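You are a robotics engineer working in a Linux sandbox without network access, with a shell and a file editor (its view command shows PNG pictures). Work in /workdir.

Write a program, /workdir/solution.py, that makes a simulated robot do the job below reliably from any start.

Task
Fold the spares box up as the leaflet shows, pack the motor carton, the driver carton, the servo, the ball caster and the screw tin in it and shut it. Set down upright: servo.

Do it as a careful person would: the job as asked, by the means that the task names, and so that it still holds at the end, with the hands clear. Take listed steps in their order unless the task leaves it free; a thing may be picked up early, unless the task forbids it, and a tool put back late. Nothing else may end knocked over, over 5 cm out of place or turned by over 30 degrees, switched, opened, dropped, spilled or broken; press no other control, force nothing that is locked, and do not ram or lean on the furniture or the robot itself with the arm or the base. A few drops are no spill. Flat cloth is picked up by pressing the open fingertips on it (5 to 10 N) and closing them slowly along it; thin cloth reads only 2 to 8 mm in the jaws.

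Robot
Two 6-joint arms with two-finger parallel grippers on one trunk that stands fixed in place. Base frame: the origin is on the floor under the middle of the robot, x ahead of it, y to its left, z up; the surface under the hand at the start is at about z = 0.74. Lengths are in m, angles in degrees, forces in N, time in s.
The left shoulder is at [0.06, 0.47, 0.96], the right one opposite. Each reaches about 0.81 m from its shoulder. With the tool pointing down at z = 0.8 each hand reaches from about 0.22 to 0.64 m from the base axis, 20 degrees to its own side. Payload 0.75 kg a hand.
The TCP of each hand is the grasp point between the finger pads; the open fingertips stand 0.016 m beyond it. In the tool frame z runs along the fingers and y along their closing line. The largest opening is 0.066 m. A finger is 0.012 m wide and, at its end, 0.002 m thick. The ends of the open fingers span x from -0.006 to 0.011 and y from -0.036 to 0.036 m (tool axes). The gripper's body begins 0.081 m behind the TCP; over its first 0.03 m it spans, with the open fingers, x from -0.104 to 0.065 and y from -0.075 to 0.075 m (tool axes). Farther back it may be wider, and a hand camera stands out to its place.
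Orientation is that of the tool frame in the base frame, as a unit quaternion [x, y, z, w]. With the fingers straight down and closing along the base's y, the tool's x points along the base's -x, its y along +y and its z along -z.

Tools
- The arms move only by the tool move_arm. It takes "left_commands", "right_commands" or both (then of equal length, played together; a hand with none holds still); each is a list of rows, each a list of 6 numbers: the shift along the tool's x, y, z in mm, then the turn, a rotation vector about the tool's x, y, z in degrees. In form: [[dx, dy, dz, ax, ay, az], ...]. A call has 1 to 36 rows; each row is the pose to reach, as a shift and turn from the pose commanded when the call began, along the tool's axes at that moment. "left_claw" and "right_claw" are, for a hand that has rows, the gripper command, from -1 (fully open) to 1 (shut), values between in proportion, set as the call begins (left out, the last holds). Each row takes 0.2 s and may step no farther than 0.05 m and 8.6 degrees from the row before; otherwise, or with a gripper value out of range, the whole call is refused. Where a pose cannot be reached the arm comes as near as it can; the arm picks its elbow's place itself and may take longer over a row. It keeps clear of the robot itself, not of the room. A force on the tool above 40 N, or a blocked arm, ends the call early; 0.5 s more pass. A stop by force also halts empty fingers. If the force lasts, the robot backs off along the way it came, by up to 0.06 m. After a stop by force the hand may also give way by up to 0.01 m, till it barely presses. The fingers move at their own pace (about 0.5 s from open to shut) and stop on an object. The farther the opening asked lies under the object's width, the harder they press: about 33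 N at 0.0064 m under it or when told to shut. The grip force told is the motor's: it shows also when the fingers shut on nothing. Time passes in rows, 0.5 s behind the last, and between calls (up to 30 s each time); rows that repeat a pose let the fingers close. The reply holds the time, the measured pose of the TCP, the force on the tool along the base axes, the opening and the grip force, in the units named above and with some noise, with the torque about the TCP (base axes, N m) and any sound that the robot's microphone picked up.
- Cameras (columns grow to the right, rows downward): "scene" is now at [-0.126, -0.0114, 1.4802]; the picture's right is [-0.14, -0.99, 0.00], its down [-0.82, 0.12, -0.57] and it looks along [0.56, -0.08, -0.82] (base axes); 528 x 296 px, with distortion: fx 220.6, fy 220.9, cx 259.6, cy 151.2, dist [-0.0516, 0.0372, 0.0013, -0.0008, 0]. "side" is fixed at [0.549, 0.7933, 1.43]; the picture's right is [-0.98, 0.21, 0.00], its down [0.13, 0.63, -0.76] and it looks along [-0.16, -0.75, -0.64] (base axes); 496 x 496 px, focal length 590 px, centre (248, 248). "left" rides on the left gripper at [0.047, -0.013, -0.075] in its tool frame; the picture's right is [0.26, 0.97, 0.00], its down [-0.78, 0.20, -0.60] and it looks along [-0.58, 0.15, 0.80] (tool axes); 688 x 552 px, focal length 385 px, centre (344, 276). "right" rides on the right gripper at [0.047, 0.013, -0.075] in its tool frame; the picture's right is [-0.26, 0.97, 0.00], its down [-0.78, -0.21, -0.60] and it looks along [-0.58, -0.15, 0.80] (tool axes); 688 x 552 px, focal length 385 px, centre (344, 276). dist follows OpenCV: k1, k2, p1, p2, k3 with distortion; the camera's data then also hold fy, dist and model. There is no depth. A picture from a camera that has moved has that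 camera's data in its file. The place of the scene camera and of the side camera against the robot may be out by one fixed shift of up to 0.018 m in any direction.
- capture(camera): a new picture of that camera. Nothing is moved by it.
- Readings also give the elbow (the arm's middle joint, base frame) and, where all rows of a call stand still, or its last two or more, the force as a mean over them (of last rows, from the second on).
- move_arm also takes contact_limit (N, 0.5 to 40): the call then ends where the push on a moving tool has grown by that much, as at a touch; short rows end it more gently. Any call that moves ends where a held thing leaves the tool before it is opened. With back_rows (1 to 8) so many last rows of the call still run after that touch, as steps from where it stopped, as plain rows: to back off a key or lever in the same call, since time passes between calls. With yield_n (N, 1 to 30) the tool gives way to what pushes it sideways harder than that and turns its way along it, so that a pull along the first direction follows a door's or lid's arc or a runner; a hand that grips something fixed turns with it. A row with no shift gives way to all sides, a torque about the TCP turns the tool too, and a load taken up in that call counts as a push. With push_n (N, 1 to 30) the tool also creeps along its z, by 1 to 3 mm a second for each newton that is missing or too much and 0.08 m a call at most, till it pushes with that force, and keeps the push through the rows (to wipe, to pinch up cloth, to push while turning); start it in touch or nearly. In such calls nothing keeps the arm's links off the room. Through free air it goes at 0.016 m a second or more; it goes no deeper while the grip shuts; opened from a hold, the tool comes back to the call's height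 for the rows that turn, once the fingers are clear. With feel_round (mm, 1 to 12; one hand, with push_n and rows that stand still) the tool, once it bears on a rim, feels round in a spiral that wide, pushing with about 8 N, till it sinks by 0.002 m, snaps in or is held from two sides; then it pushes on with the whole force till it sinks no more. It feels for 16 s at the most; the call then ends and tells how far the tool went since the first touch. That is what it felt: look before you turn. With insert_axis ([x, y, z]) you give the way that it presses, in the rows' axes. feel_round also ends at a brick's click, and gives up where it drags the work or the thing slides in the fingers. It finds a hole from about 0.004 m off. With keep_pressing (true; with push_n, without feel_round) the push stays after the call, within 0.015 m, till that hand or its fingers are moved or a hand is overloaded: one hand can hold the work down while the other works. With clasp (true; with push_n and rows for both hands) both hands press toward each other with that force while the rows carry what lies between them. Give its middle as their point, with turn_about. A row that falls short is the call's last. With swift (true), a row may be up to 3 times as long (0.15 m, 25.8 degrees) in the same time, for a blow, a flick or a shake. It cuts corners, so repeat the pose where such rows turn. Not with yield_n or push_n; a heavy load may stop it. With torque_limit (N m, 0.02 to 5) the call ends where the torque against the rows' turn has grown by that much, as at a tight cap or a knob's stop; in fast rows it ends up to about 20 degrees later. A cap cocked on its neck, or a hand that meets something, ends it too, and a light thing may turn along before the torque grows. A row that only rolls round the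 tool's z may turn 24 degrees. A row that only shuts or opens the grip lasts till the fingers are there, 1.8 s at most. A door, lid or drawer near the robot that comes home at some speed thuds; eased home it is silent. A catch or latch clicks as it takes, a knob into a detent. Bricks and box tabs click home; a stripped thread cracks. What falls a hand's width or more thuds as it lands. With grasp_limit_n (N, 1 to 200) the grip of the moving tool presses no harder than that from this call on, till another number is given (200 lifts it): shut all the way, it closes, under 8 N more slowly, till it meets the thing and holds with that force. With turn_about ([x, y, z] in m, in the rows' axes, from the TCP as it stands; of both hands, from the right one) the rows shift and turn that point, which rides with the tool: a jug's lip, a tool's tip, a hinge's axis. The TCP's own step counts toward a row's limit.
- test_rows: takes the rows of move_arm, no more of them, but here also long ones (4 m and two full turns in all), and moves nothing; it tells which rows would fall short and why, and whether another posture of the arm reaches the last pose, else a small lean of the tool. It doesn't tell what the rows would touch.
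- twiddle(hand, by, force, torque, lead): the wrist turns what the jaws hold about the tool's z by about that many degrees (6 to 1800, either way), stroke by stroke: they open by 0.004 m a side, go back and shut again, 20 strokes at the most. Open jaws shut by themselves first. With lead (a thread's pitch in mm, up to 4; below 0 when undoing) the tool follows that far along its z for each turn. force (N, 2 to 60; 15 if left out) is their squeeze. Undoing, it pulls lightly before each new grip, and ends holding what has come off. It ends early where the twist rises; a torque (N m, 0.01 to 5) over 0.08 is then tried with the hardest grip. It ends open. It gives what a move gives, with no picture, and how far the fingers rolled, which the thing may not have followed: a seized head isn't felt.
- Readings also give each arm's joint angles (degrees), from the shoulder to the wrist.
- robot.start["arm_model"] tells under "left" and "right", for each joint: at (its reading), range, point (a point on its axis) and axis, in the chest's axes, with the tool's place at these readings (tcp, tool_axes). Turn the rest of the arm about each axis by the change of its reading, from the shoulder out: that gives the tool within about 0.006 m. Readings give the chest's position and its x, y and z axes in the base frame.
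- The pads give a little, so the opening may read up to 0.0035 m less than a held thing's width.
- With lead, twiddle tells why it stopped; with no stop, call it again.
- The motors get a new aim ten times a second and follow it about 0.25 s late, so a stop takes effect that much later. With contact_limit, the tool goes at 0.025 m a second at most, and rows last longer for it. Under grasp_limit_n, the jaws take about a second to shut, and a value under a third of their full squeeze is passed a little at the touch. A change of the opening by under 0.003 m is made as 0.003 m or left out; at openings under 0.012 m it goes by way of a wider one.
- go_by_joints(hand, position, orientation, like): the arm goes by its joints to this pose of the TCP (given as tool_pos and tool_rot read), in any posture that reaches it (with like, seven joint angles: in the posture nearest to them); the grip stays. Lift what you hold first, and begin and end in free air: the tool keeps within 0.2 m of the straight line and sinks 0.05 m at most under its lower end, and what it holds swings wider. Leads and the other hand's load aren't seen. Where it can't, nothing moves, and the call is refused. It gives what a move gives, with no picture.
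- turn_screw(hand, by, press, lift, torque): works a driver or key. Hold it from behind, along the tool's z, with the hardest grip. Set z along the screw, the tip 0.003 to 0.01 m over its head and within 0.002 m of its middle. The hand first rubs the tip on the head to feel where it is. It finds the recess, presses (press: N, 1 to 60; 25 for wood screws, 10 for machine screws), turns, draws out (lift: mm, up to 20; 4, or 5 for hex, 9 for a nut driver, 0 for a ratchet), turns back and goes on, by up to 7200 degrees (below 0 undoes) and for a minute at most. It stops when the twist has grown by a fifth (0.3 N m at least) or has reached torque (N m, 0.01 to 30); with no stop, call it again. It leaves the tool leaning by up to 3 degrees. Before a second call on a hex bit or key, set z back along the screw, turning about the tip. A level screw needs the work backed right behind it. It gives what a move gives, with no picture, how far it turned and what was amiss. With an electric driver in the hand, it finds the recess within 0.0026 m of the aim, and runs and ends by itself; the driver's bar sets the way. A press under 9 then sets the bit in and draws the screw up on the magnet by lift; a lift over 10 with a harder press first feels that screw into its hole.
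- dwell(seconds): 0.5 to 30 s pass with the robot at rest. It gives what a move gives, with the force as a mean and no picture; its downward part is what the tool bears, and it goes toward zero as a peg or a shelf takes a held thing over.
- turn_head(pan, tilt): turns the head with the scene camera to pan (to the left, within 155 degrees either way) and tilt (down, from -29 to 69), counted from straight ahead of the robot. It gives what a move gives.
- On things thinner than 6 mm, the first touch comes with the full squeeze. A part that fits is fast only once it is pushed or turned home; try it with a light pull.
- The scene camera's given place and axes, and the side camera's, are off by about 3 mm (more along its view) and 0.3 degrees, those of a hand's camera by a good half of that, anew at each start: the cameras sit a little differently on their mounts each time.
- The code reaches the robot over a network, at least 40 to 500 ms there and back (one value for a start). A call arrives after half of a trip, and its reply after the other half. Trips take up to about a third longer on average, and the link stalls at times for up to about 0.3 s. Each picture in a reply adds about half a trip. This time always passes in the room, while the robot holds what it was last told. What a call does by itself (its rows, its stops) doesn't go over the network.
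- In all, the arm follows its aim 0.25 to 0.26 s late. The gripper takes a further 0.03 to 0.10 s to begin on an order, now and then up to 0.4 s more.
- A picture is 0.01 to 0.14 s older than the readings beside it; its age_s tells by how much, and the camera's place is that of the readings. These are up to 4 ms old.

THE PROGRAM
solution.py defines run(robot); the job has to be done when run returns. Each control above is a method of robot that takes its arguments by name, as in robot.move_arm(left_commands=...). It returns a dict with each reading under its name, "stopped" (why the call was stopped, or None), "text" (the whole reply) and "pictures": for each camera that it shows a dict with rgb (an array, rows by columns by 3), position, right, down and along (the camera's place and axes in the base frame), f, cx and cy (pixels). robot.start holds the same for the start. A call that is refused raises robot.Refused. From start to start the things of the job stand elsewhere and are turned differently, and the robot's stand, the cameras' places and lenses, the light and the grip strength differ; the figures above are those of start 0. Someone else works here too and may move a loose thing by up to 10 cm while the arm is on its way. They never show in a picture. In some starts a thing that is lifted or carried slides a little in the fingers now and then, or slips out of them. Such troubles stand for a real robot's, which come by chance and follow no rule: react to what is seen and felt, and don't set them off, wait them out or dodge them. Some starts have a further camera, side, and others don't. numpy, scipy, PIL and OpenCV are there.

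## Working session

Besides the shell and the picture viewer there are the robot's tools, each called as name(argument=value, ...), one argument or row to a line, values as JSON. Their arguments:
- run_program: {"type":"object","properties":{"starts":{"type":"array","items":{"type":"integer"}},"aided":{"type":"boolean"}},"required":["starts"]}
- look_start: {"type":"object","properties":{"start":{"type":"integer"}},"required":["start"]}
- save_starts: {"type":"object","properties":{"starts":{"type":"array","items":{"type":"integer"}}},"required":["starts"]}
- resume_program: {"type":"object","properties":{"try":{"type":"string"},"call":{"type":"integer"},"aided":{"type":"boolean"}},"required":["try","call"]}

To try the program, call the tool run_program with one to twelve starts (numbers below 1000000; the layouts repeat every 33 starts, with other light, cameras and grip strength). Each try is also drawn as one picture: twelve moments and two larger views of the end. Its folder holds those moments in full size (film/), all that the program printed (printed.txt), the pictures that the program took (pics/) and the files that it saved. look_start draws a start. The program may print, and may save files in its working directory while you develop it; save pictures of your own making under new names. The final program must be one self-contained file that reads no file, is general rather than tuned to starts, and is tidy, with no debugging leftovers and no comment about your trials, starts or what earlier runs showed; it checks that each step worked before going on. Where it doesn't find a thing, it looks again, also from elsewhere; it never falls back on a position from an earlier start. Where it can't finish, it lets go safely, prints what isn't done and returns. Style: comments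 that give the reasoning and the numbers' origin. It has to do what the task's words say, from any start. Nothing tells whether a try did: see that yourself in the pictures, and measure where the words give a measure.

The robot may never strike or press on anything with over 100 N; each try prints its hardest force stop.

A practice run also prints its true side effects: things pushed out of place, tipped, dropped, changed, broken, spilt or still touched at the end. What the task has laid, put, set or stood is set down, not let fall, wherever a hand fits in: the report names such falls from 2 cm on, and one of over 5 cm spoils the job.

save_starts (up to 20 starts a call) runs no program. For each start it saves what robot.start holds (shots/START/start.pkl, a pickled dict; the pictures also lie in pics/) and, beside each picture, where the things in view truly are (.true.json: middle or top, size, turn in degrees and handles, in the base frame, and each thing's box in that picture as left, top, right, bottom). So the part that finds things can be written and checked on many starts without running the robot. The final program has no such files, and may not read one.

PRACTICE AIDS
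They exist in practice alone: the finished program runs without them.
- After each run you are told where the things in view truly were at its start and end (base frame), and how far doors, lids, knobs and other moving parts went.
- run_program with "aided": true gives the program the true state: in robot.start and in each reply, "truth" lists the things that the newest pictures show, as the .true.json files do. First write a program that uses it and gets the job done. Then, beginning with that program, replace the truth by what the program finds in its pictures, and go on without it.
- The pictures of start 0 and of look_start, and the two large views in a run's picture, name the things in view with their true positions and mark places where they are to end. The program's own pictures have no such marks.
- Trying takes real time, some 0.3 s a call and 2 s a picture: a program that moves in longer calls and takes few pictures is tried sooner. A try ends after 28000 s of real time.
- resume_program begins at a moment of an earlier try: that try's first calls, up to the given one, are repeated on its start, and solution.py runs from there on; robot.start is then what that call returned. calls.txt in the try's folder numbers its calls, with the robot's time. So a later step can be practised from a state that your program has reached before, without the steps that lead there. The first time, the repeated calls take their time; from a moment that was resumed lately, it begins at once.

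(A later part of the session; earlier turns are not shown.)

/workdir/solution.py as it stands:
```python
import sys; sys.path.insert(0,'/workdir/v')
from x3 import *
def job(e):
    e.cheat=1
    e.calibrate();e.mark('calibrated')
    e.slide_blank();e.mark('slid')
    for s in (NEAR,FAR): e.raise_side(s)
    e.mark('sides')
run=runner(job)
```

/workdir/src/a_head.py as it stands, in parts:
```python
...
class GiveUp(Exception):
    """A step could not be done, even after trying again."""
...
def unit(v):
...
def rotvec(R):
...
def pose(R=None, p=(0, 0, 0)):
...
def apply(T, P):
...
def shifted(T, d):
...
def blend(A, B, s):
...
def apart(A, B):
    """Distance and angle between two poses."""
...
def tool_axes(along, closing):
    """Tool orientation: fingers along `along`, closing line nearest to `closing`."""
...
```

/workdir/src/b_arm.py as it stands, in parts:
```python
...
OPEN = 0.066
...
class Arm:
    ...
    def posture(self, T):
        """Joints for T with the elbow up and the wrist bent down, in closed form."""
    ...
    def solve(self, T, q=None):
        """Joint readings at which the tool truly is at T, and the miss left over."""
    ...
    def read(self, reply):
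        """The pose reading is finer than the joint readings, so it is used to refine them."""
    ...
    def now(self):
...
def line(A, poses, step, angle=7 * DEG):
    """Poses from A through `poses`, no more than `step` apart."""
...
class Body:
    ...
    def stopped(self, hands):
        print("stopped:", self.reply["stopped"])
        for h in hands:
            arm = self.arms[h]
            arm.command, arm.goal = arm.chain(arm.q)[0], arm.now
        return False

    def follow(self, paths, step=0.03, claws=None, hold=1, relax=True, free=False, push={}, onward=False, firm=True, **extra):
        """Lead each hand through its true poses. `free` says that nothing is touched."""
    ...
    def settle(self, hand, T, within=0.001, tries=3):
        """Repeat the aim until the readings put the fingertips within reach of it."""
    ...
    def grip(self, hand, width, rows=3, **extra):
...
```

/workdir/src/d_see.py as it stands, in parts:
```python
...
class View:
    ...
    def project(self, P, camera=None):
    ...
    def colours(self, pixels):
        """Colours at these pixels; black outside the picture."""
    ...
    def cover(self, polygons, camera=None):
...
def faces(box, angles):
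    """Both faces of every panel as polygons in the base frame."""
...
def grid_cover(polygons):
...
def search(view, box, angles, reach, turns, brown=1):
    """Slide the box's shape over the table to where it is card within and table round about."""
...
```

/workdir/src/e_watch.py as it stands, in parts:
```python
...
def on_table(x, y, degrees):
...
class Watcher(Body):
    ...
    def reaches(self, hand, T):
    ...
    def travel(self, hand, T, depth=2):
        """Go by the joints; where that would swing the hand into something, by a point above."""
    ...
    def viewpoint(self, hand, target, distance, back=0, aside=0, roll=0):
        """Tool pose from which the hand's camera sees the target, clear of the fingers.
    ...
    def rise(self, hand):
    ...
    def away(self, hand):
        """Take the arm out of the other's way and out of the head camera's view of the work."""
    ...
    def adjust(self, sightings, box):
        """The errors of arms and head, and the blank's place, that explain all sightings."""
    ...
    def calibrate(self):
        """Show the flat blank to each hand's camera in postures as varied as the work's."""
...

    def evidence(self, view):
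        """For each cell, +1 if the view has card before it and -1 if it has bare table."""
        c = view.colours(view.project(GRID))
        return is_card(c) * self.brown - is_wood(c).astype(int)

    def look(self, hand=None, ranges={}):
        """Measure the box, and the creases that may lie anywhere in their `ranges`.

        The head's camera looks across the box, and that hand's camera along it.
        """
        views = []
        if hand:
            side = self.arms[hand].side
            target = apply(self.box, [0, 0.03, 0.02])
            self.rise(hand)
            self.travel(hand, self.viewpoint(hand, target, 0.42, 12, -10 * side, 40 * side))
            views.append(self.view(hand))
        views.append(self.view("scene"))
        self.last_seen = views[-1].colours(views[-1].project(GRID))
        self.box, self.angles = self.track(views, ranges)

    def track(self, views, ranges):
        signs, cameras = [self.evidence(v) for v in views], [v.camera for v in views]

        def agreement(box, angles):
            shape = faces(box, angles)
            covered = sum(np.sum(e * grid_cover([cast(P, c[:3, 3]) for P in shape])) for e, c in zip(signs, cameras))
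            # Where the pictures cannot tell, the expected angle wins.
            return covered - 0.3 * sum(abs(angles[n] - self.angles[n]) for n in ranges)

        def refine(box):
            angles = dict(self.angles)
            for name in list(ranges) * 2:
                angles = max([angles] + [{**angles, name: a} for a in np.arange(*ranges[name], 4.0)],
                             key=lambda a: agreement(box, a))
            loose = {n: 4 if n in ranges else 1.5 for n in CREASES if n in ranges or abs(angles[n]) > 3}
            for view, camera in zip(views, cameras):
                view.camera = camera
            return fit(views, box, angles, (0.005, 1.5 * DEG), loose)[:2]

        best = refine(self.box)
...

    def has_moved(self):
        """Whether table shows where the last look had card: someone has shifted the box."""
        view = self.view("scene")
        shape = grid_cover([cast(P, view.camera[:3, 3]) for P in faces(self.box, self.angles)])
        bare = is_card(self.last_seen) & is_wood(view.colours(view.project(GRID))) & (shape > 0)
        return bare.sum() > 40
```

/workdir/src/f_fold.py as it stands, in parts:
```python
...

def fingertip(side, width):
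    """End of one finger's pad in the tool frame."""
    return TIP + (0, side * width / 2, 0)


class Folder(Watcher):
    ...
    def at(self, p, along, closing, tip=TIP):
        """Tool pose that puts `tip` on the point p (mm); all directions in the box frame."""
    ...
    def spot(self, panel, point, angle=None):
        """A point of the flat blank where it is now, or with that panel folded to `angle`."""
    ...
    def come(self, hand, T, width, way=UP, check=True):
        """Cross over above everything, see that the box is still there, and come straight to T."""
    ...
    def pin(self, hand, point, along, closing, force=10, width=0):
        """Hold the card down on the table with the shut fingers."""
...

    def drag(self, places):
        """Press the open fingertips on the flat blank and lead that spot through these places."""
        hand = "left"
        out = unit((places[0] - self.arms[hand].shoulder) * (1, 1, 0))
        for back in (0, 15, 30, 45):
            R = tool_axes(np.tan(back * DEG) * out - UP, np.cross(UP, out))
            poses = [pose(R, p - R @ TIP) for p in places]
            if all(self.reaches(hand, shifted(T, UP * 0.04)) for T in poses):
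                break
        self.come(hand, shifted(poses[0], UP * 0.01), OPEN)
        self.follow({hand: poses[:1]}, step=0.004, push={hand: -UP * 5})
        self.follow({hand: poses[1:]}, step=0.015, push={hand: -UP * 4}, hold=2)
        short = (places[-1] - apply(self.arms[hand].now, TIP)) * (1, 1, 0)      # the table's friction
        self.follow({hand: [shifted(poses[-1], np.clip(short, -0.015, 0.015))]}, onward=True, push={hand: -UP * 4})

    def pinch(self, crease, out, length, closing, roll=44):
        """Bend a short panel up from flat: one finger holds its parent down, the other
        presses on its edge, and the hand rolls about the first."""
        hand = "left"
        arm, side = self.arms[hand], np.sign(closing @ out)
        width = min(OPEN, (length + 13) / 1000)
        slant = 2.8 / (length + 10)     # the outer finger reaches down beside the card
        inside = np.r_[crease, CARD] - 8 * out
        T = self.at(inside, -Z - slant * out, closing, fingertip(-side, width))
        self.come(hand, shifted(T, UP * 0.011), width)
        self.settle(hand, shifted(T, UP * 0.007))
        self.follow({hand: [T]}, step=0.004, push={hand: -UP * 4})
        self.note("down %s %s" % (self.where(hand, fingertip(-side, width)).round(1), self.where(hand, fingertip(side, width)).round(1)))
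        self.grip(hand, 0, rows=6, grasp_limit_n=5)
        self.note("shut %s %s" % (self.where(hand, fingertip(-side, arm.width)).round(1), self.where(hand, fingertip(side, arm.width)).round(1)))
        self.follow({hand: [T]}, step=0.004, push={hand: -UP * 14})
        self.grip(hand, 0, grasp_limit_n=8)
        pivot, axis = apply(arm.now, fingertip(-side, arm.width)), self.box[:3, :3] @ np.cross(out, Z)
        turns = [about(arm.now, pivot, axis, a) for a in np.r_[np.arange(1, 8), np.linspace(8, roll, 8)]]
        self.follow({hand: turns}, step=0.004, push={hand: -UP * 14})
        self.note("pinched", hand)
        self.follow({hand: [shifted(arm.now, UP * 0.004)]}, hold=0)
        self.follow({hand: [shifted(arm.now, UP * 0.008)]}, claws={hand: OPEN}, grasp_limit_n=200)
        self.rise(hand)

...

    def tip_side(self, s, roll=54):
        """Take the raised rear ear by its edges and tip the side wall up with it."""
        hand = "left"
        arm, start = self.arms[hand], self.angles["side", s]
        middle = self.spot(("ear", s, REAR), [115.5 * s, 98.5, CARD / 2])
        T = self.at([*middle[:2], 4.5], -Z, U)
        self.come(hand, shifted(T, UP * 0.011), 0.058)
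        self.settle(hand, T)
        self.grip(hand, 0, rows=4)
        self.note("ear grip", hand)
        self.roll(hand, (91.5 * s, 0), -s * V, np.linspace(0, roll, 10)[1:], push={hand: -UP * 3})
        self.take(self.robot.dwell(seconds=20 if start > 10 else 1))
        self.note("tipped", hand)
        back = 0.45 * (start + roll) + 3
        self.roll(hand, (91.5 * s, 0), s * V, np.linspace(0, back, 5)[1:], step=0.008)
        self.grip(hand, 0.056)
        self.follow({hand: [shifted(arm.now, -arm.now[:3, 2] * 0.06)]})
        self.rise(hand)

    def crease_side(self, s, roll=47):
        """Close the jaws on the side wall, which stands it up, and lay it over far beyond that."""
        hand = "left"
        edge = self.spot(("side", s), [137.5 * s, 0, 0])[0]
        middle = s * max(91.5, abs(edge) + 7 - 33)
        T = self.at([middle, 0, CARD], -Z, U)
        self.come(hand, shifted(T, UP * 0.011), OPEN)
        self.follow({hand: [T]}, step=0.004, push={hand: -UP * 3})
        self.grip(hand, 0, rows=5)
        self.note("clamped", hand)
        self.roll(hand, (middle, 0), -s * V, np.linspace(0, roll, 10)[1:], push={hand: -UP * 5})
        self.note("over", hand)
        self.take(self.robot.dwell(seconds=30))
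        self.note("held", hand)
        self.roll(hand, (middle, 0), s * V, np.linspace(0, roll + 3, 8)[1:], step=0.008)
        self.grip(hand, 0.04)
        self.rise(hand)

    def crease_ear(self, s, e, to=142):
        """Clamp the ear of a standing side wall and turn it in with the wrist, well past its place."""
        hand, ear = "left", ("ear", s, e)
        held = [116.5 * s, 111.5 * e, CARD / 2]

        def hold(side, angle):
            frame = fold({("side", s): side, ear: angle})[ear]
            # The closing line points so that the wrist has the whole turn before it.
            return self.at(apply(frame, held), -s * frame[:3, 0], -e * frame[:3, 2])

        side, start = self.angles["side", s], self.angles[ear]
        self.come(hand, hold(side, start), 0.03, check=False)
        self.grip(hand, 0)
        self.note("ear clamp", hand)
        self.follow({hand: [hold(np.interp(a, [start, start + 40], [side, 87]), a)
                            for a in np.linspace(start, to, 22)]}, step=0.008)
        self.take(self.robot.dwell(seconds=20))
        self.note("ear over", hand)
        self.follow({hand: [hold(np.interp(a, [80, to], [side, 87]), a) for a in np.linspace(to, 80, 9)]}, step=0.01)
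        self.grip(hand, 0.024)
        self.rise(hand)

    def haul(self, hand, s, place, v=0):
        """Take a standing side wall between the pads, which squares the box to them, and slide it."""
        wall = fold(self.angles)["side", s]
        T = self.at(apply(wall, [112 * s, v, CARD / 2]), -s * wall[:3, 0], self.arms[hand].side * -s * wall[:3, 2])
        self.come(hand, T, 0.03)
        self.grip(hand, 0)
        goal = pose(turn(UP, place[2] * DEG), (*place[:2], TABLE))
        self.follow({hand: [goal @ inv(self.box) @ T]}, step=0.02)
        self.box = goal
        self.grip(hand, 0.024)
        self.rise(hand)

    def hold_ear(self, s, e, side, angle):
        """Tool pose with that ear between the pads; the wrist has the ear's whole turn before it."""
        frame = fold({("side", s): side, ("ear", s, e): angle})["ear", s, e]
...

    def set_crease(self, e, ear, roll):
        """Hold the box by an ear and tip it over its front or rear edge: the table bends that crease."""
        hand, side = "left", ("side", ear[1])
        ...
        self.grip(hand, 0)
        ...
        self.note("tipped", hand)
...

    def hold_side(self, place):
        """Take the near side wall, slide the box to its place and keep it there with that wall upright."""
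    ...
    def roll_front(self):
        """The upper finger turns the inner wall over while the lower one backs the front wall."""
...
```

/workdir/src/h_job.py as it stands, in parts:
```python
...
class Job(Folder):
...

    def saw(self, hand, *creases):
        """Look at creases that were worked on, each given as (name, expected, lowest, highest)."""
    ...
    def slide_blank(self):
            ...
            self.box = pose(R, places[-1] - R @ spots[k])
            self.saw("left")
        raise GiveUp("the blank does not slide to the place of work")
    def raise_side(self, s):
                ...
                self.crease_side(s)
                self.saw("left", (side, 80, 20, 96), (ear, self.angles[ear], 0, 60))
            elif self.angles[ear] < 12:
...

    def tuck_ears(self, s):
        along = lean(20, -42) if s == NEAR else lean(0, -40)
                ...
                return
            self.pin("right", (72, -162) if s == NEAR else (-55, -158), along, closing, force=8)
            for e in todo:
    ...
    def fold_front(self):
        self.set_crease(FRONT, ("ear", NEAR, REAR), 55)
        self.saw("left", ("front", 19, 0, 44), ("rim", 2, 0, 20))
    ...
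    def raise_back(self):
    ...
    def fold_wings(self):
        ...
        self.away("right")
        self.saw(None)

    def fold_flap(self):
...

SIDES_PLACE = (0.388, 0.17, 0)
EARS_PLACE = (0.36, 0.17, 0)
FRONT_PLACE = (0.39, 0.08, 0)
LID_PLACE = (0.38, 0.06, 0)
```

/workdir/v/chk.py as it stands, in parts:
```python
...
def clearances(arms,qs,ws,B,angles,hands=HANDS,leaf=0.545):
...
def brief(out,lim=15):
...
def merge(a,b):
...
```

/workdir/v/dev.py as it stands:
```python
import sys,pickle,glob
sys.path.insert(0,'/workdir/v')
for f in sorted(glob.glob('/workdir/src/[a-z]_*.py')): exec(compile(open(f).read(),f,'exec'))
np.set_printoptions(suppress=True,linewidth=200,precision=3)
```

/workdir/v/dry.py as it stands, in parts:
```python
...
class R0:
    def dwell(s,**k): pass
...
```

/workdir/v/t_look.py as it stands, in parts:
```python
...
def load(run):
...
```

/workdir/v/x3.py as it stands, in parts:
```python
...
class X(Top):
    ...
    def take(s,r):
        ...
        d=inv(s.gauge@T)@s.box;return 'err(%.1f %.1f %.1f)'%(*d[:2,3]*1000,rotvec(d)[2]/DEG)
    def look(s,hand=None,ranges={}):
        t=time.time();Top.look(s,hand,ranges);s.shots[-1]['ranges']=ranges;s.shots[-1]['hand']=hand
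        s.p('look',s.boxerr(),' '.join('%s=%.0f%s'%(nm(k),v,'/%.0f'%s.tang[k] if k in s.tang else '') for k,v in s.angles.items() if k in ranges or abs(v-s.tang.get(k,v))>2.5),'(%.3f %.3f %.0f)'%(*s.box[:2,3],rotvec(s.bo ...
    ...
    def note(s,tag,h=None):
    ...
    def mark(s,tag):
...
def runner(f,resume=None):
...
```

View /workdir/pics/t.png

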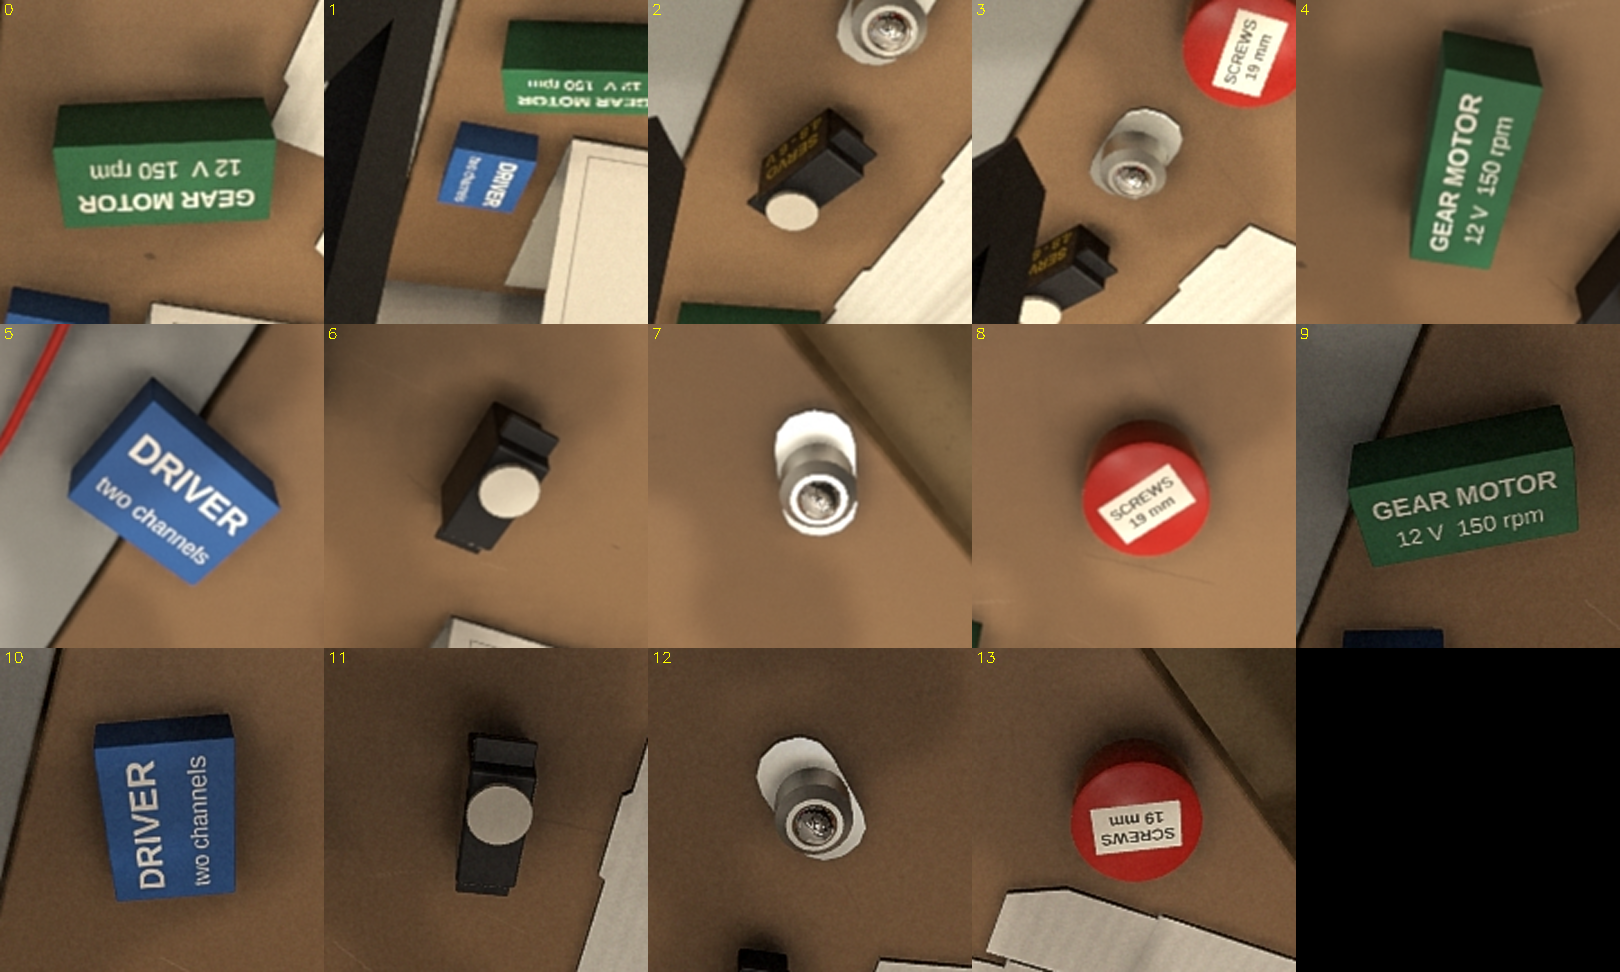

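```bash
cd /workdir
python - <<'E'
s=open('src/e_watch.py').read()
a=s.index('    def evidence(self');b=s.index('    def has_moved(self')
s=s[:a]+'''    def evidence(self, view):
        """For each pixel, +1 for card before the brown table and -1 for the bare table."""
        rims = cv2.findContours(np.uint8(self.brown), cv2.RETR_EXTERNAL, cv2.CHAIN_APPROX_NONE)[0]
        known = view.cover([GRID[r[:, 0, 1], r[:, 0, 0]] for r in rims])
        tint = np.log(view.rgb[..., 2] / view.rgb[..., 0])      # 0.32 where they mix half and half
        valid = (tint > -0.17) & (tint < 0.75) & (view.rgb[..., 1] > np.interp(tint, [0.1, 0.3], [0.4, 0.85]))
        return np.clip((tint - 0.32) / 0.15, -1, known) * valid

    def look(self, ranges={}, far=False, close=True):
        """Measure the box, and the creases that may lie anywhere in their `ranges`.

        The head's camera looks across the box and the left hand's along it. The `far` side
        wall rises along both lines of sight, unless the hand goes right over it.
        """
        views = []
        if close:
            self.rise("left")
            target = apply(self.box, [0.05 * far, 0.03, 0.02])
            self.travel("left", self.viewpoint("left", target, 0.42, 12, -10, 40 + 30 * far))
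            views.append(self.view("left"))
        views.append(self.view("scene"))
        self.last_seen = views[-1].colours(views[-1].project(GRID))
        self.box, self.angles = self.track(views, ranges)

    def track(self, views, ranges):
        signs, cameras = [self.evidence(v) for v in views], [v.camera for v in views]

        def agreement(box, angles):
            shape = faces(box, angles)
            covered = sum(np.sum(e * v.cover(shape)) for e, v in zip(signs, views))
            # Where the pictures cannot tell, the expected angle wins.
            return covered - 3 * sum(abs(angles[n] - self.angles[n]) for n in ranges)

        def fitted(box, angles, doubt):
            for view, camera in zip(views, cameras):
                view.camera = camera
            loose = {n: doubt if n in ranges else 1.5 for n in CREASES if n in ranges or abs(angles[n]) > 3}
            return fit(views, box, angles, (0.005, 1.5 * DEG), loose)[:2]

        def refine(box):
            # Most of the outline does not depend on the doubtful creases, so the box comes first.
            box, angles = fitted(box, self.angles, 10)
            for name in list(ranges) * 2:
                angles = max([{**angles, name: a} for a in [np.clip(angles[name], *ranges[name]),
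                                                            *np.arange(*ranges[name], 4.0)]],
                             key=lambda a: agreement(box, a))
            found = fitted(box, angles, 3)
            return agreement(*found), found

        score, best = refine(self.box)
        slid = search(views[-1], self.box, best[1], 0.14, range(-36, 37, 3), self.brown)[1]
        gap, turned = apart(slid, best[0])
        if gap > 0.008 or turned > 3 * DEG:
            best = max((score, best), refine(slid), key=lambda found: found[0])[1]
        return best

'''+s[b:]
open('src/e_watch.py','w').write(s)

s=open('src/f_fold.py').read()
a=s.index('    def drag(self');b=s.index('    def pinch(self')
s=s[:a]+'''    def drag(self, places):
        """Press the open fingertips on the flat blank's middle and lead it through these poses."""
        hand, arm = "left", self.arms["left"]
        out = apply(self.box, [0, 0.06, 0]) - arm.shoulder
        out = self.box[:3, :3].T @ unit(out * (1, 1, 0))
        for back in (0, 15, 30, 45):
            T = self.at([0, 60, CARD], np.tan(back * DEG) * out - Z, np.cross(Z, out))
            poses = [B @ inv(self.box) @ T for B in places]
            if all(self.reaches(hand, shifted(P, UP * 0.04)) for P in [T, *poses]):
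                break
        self.come(hand, shifted(T, UP * 0.01), OPEN)
        self.follow({hand: [T]}, step=0.004, push={hand: -UP * 7})
        self.follow({hand: poses}, step=0.015, push={hand: -UP * 7}, hold=2, onward=True)
        short = (poses[-1] - arm.now)[:3, 3] * (1, 1, 0)        # the table's friction holds it back
        self.follow({hand: [shifted(poses[-1], np.clip(short, -0.015, 0.015))]}, onward=True, push={hand: -UP * 7})
        self.box = places[-1]

'''+s[b:]
a=s.index('    def tip_side(self');b=s.index('    def crease_side(self')
s=s[:a]+'''    def tip_side(self, s):
        """Take the raised rear ear by its edges and tip the side wall up with it."""
        hand = "left"
        arm, start = self.arms[hand], self.angles["side", s]
        middle = self.spot(("ear", s, REAR), [115.5 * s, 98.5, CARD / 2])
        T = self.at([*middle[:2], 4.5], -Z, U)
        self.come(hand, shifted(T, UP * 0.011), 0.058)
        self.settle(hand, T)
        # A wall that is already partly up may stand up between the closing jaws. They stop
        # short of clamping it, which would swing the whole blank round by the ear's angle.
        self.grip(hand, 0.013, rows=4)
        self.note("ear grip", hand)
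        start, roll = (start, 54) if arm.width > 0.025 else (70, 40)
        self.roll(hand, (91.5 * s, 0), -s * V, np.linspace(0, roll, 10)[1:], push={hand: -UP * 3})
        self.take(self.robot.dwell(seconds=20 if start > 10 else 1))
        self.note("tipped", hand)
        back = min(0.45 * (start + roll) + 3, roll)
        self.roll(hand, (91.5 * s, 0), s * V, np.linspace(0, back, 5)[1:], step=0.008)
        self.grip(hand, 0.056)
        self.follow({hand: [shifted(arm.now, -arm.now[:3, 2] * 0.06)]})
        return rest(start + roll)

'''+s[b:]
s=s.replace('''def fingertip(side''','''def rest(bent):
    """Angle to which a crease springs back after it was bent that far (measured on this card)."""
    return 0.55 * bent - 4


def fingertip(side''')
open('src/f_fold.py','w').write(s)

s=open('src/h_job.py').read()
a=s.index('    def saw(self');b=s.index('    def tuck_ears(self')
s=s[:a]+'''    def saw(self, *creases, **how):
        """Look at creases that were worked on, each given as (name, expected, lowest, highest)."""
        self.angles.update({c[0]: c[1] for c in creases})
        self.look({c[0]: c[2:] for c in creases}, **how)

    def swept(self, places):
        """How much the box would run into on its way through these poses."""
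        things = ~self.plain & (GRID[..., 0] > 0.26) | (self.ground > 0)
        shapes = [P for B in line(self.box, places, 0.02, 4 * DEG) for P in faces(B, self.angles)[::2]]
        return np.sum(things * grid_cover(shapes))

    def slide_blank(self):
        goal = on_table(*SIDES_PLACE)
        for _ in range(6):
            off = inv(goal) @ self.box
            if abs(off[0, 3]) < 0.008 and abs(off[1, 3]) < 0.02 and abs(rotvec(off)[2]) < 3 * DEG:
                return
            ways = []
            for turned, along, aside in product((0.5, 1, 0), (0.5, 0.25, 0), (0, -0.03)):
                via = blend(self.box, goal, along)
                via[:3, :3] = blend(self.box, goal, turned)[:3, :3]
                via[0, 3] = blend(self.box, goal, max(turned, along))[0, 3] + aside
                ways.append([via, goal])
            self.drag(min(ways, key=lambda way: self.swept(way) // 8))
            self.saw()
        raise GiveUp("the blank does not slide to the place of work")

    def raise_side(self, s):
        side, ear = ("side", s), ("ear", s, REAR)
        for _ in range(7):
            angle, bent = self.angles[side], self.angles[ear]
            if angle > 72:
                return
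            if angle > 35:
                self.crease_side(s)
                self.saw((side, 80, angle - 8, 96), (ear, bent, 0, 44), far=s == FAR)
            elif bent < 12 and angle < 12:
                self.pinch((115.5 * s, 73.5), V, 52.7, V)
                self.saw((ear, 20, 0, 36), far=s == FAR)
            else:
                self.saw((side, self.tip_side(s), angle - 4, 84), (ear, bent, 0, 44), far=s == FAR)
        raise GiveUp("a side wall does not stay up")

'''+s[b:]
s=s.replace('self.saw("left", ','self.saw(').replace('self.saw(None)','self.saw(close=False)')
open('src/h_job.py','w').write(s)

s=open('src/b_arm.py').read()
s=s.replace('''        print("stopped:", self.reply["stopped"])
''','')
open('src/b_arm.py','w').write(s)

s=open('v/x3.py').read()
s=s.replace("def look(s,hand=None,ranges={}):","def look(s,ranges={},far=False,close=True):").replace("Top.look(s,hand,ranges);","Top.look(s,ranges,far,close);").replace("['hand']=hand","['hand']=close")
open('v/x3.py','w').write(s)
E
python v/t_look.py 049_start20
```

```text
89 err(0.6 -0.0 -0.4)  t0.7
100 err(1.3 -0.1 0.3)  t0.7
111 err(0.6 0.4 -0.5)  t0.7
122 err(0.6 -0.1 -0.5)  t0.7
133 err(1.2 0.3 -0.0)  t0.7
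150 err(1.0 -0.0 0.3) nS=0>-1/-0 nBE=18>23/21 t1.0
166 err(0.1 0.2 -0.2) nS=24>28/27 nBE=23>20/20 t1.1
181 err(2.4 -0.3 0.4) nS=39>80/79 nBE=20>16/16 t1.1
199 err(1.7 0.2 -0.4) fS=0>-0/0 fBE=18>20/21 t1.0
216 err(1.3 -0.0 -0.1) fS=24>29/25 fBE=21>15/16 t1.1
233 err(1.1 -0.2 -0.7) fS=15>19/19 fBE=18>31/32 t1.0
249 err(1.0 -0.3 -0.5) fS=33>42/36 fBE=32>31/32 t1.1
```

```bash
cd /workdir; for r in 031 033 035 037 038 039; do echo == $r; sed -n '/^def job/,/^run/p' runs/${r}_start15/solution.py | cut -c1-330; done; grep -n "def park" -A6 v/x2.py
```

```text
== 031
def job(e):
    e.cap('scene');e.haul('left',FAR,(0.388,0.15,0));e.done('haul',('fS',));e.park('left')
    for s,p,al in ((NEAR,(60,-160),lean(5,-42)),(FAR,(-55,-158),lean(0,-40))):
        e.pin('right',p,al,np.cross(Z,al),8); e.done('pin',('front','rim','inner'))
        for k in (FRONT,REAR):
            e.crease_ear(s,k); e.done('ear',('nFE','fFE','nBE','fBE'))
        e.park('left')
    e.park('right')
    e.pinch((0,-121.5),-V,50.2,V); e.done('inner',('front','rim','inner'))
    e.cap('side')
run=runner(job)
== 033
def job(e):
    e.cap('scene')
    e.set_crease(FRONT,('ear',NEAR,REAR),55); e.done('set',('nBE',));e.cap('side')
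    e.haul('left',FAR,(0.37,0.085,0),v=30);e.done('haul',('fS',))
    e.pin_floor();e.roll_front();e.done('roll',CH);e.cap('side')
run=runner(job)
== 035
def job(e):
    e.cap('scene')
    e.pin_floor();e.roll_front();e.done('roll',CH);e.cap('side')
run=runner(job)
== 037
def job(e):
    e.cap('scene')
    e.hold_side((0.39,0.08,0));e.done('held',('fS',));e.roll_front();e.done('roll',CH);e.cap('side')
    e.grip('left',0.024);e.rise('left');e.done('free');e.cap('side')
run=runner(job)
== 038
def job(e):
    e.cap('scene');e.haul('left',FAR,(0.39,0.17,0),v=20);e.done('haul',('fS',))
    e.hold_side((0.39,0.08,0));e.done('held',('nS',));e.roll_front();e.done('roll',CH);e.cap('side')
    e.grip('left',0.024);e.rise('left');e.done('free');e.cap('side')
run=runner(job)
== 039
def job(e):
    e.look();e.note('start');e.park('right');e.set_back((0.38,0.06,0));e.done('back',CH);e.cap('side')
    e.park('left');e.take_front('right');e.carry('right',(0.38,0.06,-20));e.done('carried',CH)
    e.crease_wing(NEAR);e.done('nW',CH);e.cap('side')
    e.park('left');e.carry('right',(0.38,0.06,6));e.done('carried',CH)
    e.crease_wing(FAR);e.done('fW',CH);e.cap('side')
    e.park('left');e.grip('right',0.04);e.rise('right');e.done('free');e.cap('side')
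run=runner(job)
```

```bash
cd /workdir; cat > v/dry.py <<'E'
import sys; sys.path.insert(0,'/workdir/v')
from chk import *
st=pickle.load(open('/workdir/shots/15/start.pkl','rb'))
class R0:
    start=st
    def dwell(s,**k): pass
class D(Job):
    def __init__(s):
        s.arms={h:Arm(st,h) for h in HANDS};s.angles={n:0 for n in CREASES};s.robot=R0();s.cl={};s.miss=0;s.leaf=0.545
        s.ground=np.maximum(np.clip(1.9*(GRID[...,0]-0.54),0,0.3)*(GRID[...,1]>-0.05),PLATFORM);s.box=on_table(.39,.17,0)
        for h in HANDS: s.jump(h,pose(tool_axes([0.1,0,-1],V),[0.33,0.5*s.arms[h].side,1.02]))
    def take(s,r): pass
    def note(s,*a): pass
    def cap(s,*a): pass
    def has_moved(s): return False
    def view(s,n): raise StopIteration
    def look(s,*a,**k):
        try: Job.look(s,*a,**k)
        except StopIteration: pass
    def chk(s,hs):
        merge(s.cl,clearances(s.arms,{h:s.arms[h].q for h in HANDS},{h:s.arms[h].width for h in HANDS},s.box,s.angles,hs,s.leaf))
    def follow(s,paths,step=0.03,claws=None,onward=False,**k):
        for h,P in paths.items():
            a=s.arms[h]
            if claws and h in claws: a.width=claws[h]
            L=line(a.now,P,0.03,10*DEG)
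            for i,T in enumerate(L):
                q0=a.q;a.q,m=a.solve(T,a.q);s.miss=max(s.miss,m)
                merge(s.cl,{h[0]+':jumpdeg':45-abs(a.q-q0).max()/DEG})
                if i%2==0 or i==len(L)-1: s.chk([h])
            a.goal=P[-1]
        return True
    def press(s,h,poses,push=(0,0,0),most=0,claws=None,**k): s.follow({h:poses},claws=claws);return push
    def settle(s,h,T,**k): s.follow({h:[T]})
    def jump(s,h,T):
        a=s.arms[h];q0=a.q;q1,m=a.solve(T,a.posture(T));s.miss=max(s.miss,m);a.goal=T
        for q in np.linspace(q0,q1,6)[1:]:
            a.q=q;c=clearances(s.arms,{g:s.arms[g].q for g in HANDS},{g:s.arms[g].width for g in HANDS},s.box,s.angles,[h],s.leaf)
            merge(s.cl,{'J'+k:v for k,v in c.items() if 'deg' not in k})
    def grip(s,h,w,**k): s.arms[h].width=max(w,0.003) if w!=0.013 else 0.038
    def done(s,tag,skip=(),lim=15):
        t=brief({k:v for k,v in s.cl.items() if not any(k.endswith('-'+x) for x in tuple(skip)) and not k.endswith('fing-floor') and (k[0]=='J' or 'fing' not in k)},lim)
        print(' ',tag,'MISS %.0f'%(s.miss*1000) if s.miss>0.001 else '',t);s.cl={};s.miss=0
d=D()
def place(x,y,a): d.box=on_table(x,y,a)
def test(tag,ws={},**P):
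    qs={};ms=''
    for h,T in P.items():
        a=d.arms[h];qs[h],m=a.solve(T,a.posture(T))
        if m>0.001: ms+=' MISS %s %.0f'%(h,m*1000)
    c=clearances(d.arms,qs,{h:ws.get(h,0) for h in P},d.box,d.angles,list(P))
    print(tag,ms,' '.join(h[0]+str(np.degrees(q).round().astype(int).tolist()) for h,q in qs.items()),'hands=%.0f'%c.get('hands',999),brief(c))
E
cat > v/t_dry.py <<'E'
from dry import *
for P in ((.388,.17,0),(.376,.15,5),(.40,.19,-5),(.376,.19,-5),(.40,.15,5)):
    print(P);place(*P);d.angles=dict(FLAT);d.look();d.cl={}
    for s in (NEAR,FAR):
        d.raise_side(s) if 0 else None
        d.pinch((115.5*s,73.5),V,52.7,V);d.saw((('ear',s,REAR),20,0,1),far=s==FAR);d.done('pinch')
        for k in (24,42): d.tip_side(s);d.saw((('side',s),k,0,1),far=s==FAR);d.done('tip')
        d.crease_side(s);d.saw((('side',s),80,0,1),far=s==FAR);d.done('crease')
A=dict(d.angles)
for P in ((.388,.15,0),(.375,.16,0),(.36,.17,0)):
    print(P);place(*P);d.angles=dict(A)
    for s in (NEAR,FAR): d.tuck_ears(s);d.done('ears')
    d.set_crease(FRONT,('ear',NEAR,REAR),55);d.angles['front']=19;d.look();d.done('set')
    d.hold_side(FRONT_PLACE);d.done('hold');d.roll_front();d.away('right');d.done('roll')
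E
time python v/t_dry.py
```

```text
(0.388, 0.17, 0)
  pinch  
  tip  l:table=13 l:body-floor=10 l:body-back=10 l:body-lid=10
  tip  l:table=9 l:body-floor=6 l:body-back=6 l:body-lid=6
  crease  l:table=8 l:body-floor=5
  pinch  l:leaf=-38 l:limdeg=6
  tip  l:jumpdeg=13 l:table=13 l:leaf=11 l:body-floor=10 l:body-back=10 l:body-lid=10
  tip  l:jumpdeg=0 l:table=9 l:body-floor=6 l:body-back=6 l:body-lid=6
  crease  l:table=8 l:body-floor=5
(0.376, 0.15, 5)
  pinch  l:plat=15
  tip  l:table=13 l:plat=2 l:body-floor=10 l:body-back=10 l:body-lid=10
  tip  l:table=9 l:plat=4 l:body-floor=6 l:body-back=6 l:body-lid=6
  crease  l:table=8 l:body-floor=5
  pinch  l:leaf=-27 l:limdeg=6
  tip  l:table=13 l:body-floor=10 l:body-back=10 l:body-lid=10
  tip  l:jumpdeg=9 l:table=9 l:body-floor=6 l:body-back=6 l:body-lid=6
  crease  l:table=8 l:body-floor=5
(0.4, 0.19, -5)
  pinch  
  tip  l:table=13 l:body-floor=10 l:body-back=10 l:body-lid=10
  tip  l:table=9 l:body-floor=6 l:body-back=6 l:body-lid=6
  crease  l:table=8 l:body-floor=5
  pinch  l:leaf=-49 l:limdeg=6
  tip  Jl:leaf=15 l:jumpdeg=4 l:table=13 l:leaf=-6 l:wristdeg=14 l:body-floor=10 l:body-back=10 l:body-lid=10
  tip  l:jumpdeg=-10 l:table=9 l:leaf=-2 l:wristdeg=15 l:body-floor=6 l:body-back=6 l:body-lid=6
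  crease  l:table=8 l:leaf=8 l:body-floor=5
(0.376, 0.19, -5)
  pinch  
  tip  l:table=13 l:plat=13 l:body-floor=10 l:body-back=10 l:body-lid=10
  tip  l:table=9 l:body-floor=6 l:body-back=6 l:body-lid=6
  crease  l:table=8 l:plat=15 l:body-floor=5
  pinch  l:leaf=-28 l:limdeg=10
  tip  l:jumpdeg=3 l:table=13 l:leaf=15 l:wristdeg=14 l:body-floor=10 l:body-back=10 l:body-lid=10
  tip  l:jumpdeg=-13 l:table=9 l:wristdeg=14 l:body-floor=6 l:body-back=6 l:body-lid=6
  crease  l:table=8 l:body-floor=5
(0.4, 0.15, 5)
  pinch  
  tip  l:table=13 l:body-floor=10 l:body-back=10 l:body-lid=10
  tip  l:table=9 l:body-floor=6 l:body-back=6 l:body-lid=6
  crease  l:table=8 l:limdeg=15 l:body-floor=5
  pinch  l:leaf=-48 l:limdeg=0
  tip  l:table=13 l:leaf=8 l:body-floor=10 l:body-back=10 l:body-lid=10
  tip  l:jumpdeg=10 l:table=9 l:leaf=13 l:body-floor=6 l:body-back=6 l:body-lid=6
  crease  l:table=8 l:leaf=8 l:body-floor=5
(0.388, 0.15, 0)
  ears  r:leaf=8 r:limdeg=7
  ears MISS 127 l:limdeg=0
  set  l:limdeg=2
  hold  l:wristdeg=15
  roll  r:limdeg=9 hands=13
(0.375, 0.16, 0)
  ears  r:limdeg=8 l:plat=15
  ears MISS 143 l:limdeg=0 l:elbowdeg=0
  set  l:limdeg=5
  hold  l:plat=15 l:wristdeg=14
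  roll  r:limdeg=9 hands=13
(0.36, 0.17, 0)
  ears  r:limdeg=9 l:plat=9
  ears  l:limdeg=4
  set  l:limdeg=8
  hold  l:plat=0 l:wristdeg=14 l:limdeg=14
  roll  r:limdeg=9 hands=13
real	0m36.620s
user	0m36.619s
sys	0m0.164s
```

```bash
cd /workdir; sed -i 's/self.pinch((115.5 \* s, 73.5), V, 52.7, V)/self.pinch((115.5 * s, 73.5), V, 52.7, -s * V)/' src/h_job.py
cat > v/t_dry.py <<'E'
from dry import *
s=FAR
for P in ((.378,.15,3),(.386,.13,0),(.386,.17,0),(.37,.17,6)):
    print(P);place(*P);d.angles=dict(FLAT);d.angles['side',NEAR]=80;d.look();d.cl={}
    d.pinch((115.5*s,73.5),V,52.7,-s*V);d.saw((('ear',s,REAR),20,0,1),far=s==FAR);d.done('pinch')
    for k in (24,42): d.tip_side(s);d.saw((('side',s),k,0,1),far=s==FAR);d.done('tip',('floor','back','lid'))
    d.crease_side(s);d.saw((('side',s),80,0,1),far=s==FAR);d.done('crease')
d.angles['ear',NEAR,REAR]=18;A=dict(d.angles)
for P in ((.36,.17,0),(.36,.17,8),(.36,.17,-8),(.345,.17,0),(.345,.17,8),(.36,.19,5)):
    print(P);place(*P);d.angles=dict(A);d.look();d.cl={}
    d.tuck_ears(FAR);d.done('far ears',lim=20)
A=dict(d.angles)
for P in ((.385,.17,0),(.385,.17,8),(.385,.17,-8),(.385,.19,0)):
    print(P);place(*P);d.angles=dict(A);d.look();d.cl={}
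    d.tuck_ears(NEAR);d.done('near ears',lim=20)
    d.set_crease(FRONT,('ear',NEAR,REAR),55);d.angles['front']=19;d.look();d.done('set',lim=20)
    d.hold_side(FRONT_PLACE);d.done('hold',lim=20)
print(np.degrees(d.arms['left'].limits).T)
E
time python v/t_dry.py
```

```text
(0.378, 0.15, 3)
  pinch  l:limdeg=7
  tip  l:table=13
  tip  l:jumpdeg=7 l:table=9
  crease  l:table=8 l:body-floor=5
(0.386, 0.13, 0)
  pinch  l:leaf=12 l:limdeg=1
  tip  l:table=13 l:leaf=13
  tip  l:jumpdeg=9 l:table=9
  crease  l:table=8 l:limdeg=14 l:body-floor=5
(0.386, 0.17, 0)
  pinch  l:leaf=12 l:limdeg=8
  tip  l:jumpdeg=13 l:table=13 l:leaf=13
  tip  l:jumpdeg=0 l:table=9
  crease  l:table=8 l:body-floor=5
(0.37, 0.17, 6)
  pinch  l:limdeg=12
  tip  l:table=13
  tip  l:jumpdeg=6 l:table=9
  crease  l:table=8 l:body-floor=5
(0.36, 0.17, 0)
  far ears  l:limdeg=4
(0.36, 0.17, 8)
  far ears  l:limdeg=6
(0.36, 0.17, -8)
  far ears  r:plat=17 r:wristdeg=14 l:limdeg=4
(0.345, 0.17, 0)
  far ears  l:limdeg=9
(0.345, 0.17, 8)
  far ears  l:limdeg=10
(0.36, 0.19, 5)
  far ears  l:limdeg=10
(0.385, 0.17, 0)
  near ears  r:leaf=11 r:limdeg=5
  set  l:limdeg=7
  hold  l:wristdeg=16
(0.385, 0.17, 8)
  near ears MISS 198 r:limdeg=0 r:elbowdeg=0 hands=13 l:plat=18
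  set MISS 1 l:limdeg=0
  hold  l:jumpdeg=14 l:plat=12 l:wristdeg=10 l:limdeg=15
(0.385, 0.17, -8)
  near ears  r:limdeg=14 l:plat=9
  set  l:limdeg=14
  hold  l:wristdeg=19
(0.385, 0.19, 0)
  near ears  r:leaf=11 r:limdeg=1
  set  l:limdeg=11
  hold  l:wristdeg=17 l:limdeg=19
[[-175. -104.    2. -175. -105. -175.]
 [ 175.   70.  178.  175.  126.  175.]]
real	0m30.107s
user	0m30.023s
sys	0m0.248s
```

```bash
cd /workdir; python - <<'E'
s=open('src/f_fold.py').read()
a=s.index('    def haul(self');b=s.index('    def hold_ear(self')
s=s[:a]+s[b:]
s=s.replace("apply(self.box, [0, 0.06, 0]) - arm.shoulder","apply(self.box, [0, 0.035, 0]) - arm.shoulder").replace("self.at([0, 60, CARD]","self.at([0, 35 if self.angles['side', FAR] < 45 else 15, CARD]")
# crease_ear in terms of hold_ear
a=s.index('    def crease_ear(self');b=s.index('    def hold_ear(self');c=s.index('    def set_crease(self')
s=s[:a]+s[b:c]+'''    def crease_ear(self, s, e, to=142):
        """Clamp the ear of a standing side wall and turn it in with the wrist, well past its place."""
        hand, side, start = "left", self.angles["side", s], self.angles["ear", s, e]
        self.come(hand, self.hold_ear(s, e, side, start), 0.03, check=False)
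        self.grip(hand, 0)
        self.note("ear clamp", hand)
        self.follow({hand: [self.hold_ear(s, e, np.interp(a, [start, start + 40], [side, 87]), a)
                            for a in np.linspace(start, to, 22)]}, step=0.008)
        self.take(self.robot.dwell(seconds=20))
        self.note("ear over", hand)
        self.follow({hand: [self.hold_ear(s, e, np.interp(a, [80, to], [side, 87]), a)
                            for a in np.linspace(to, 80, 9)]}, step=0.01)
        self.grip(hand, 0.024)
        self.rise(hand)

'''+s[c:]
open('src/f_fold.py','w').write(s)
s=open('src/h_job.py').read()
s=s.replace('''    def slide_blank(self):
        goal = on_table(*SIDES_PLACE)
''','''    def bring(self, place):
        """Slide the empty box to the place where the arms can do the next step."""
        goal = on_table(*place)
''').replace("abs(off[1, 3]) < 0.02","abs(off[1, 3]) < 0.012")
s=s.replace('''                return
            if angle > 35:''','''                return
            self.bring(SIDE_PLACES[s])
            if angle > 35:''')
s=s.replace('''            self.pin("right"''','''            self.bring(EAR_PLACES[s])
            self.pin("right"''')
s=s.replace('''SIDES_PLACE = (0.388, 0.17, 0)
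EARS_PLACE = (0.36, 0.17, 0)
''','''SIDE_PLACES = {NEAR: (0.392, 0.16, 0), FAR: (0.373, 0.17, 4)}
EAR_PLACES = {NEAR: (0.385, 0.17, -5), FAR: (0.352, 0.18, 4)}
''')
s=s.replace('''        self.set_crease(FRONT''','''        self.bring(EAR_PLACES[NEAR])
        self.set_crease(FRONT''')
open('src/h_job.py','w').write(s)
E
cat > solution.py <<'E'
import sys; sys.path.insert(0,'/workdir/v')
from x3 import *
def job(e):
    e.cheat=1
    e.calibrate();e.mark('calibrated')
    for s in (NEAR,FAR): e.raise_side(s);e.mark('side')
    for s in (FAR,NEAR): e.tuck_ears(s);e.mark('ears')
    e.fold_front();e.mark('front')
    e.raise_back();e.mark('back')
    e.fold_wings();e.mark('wings')
    e.fold_flap();e.mark('flap')
run=runner(job)
E
python -c "
import sys;sys.path.insert(0,'v')
import x3"
```

```text
(no output)
```

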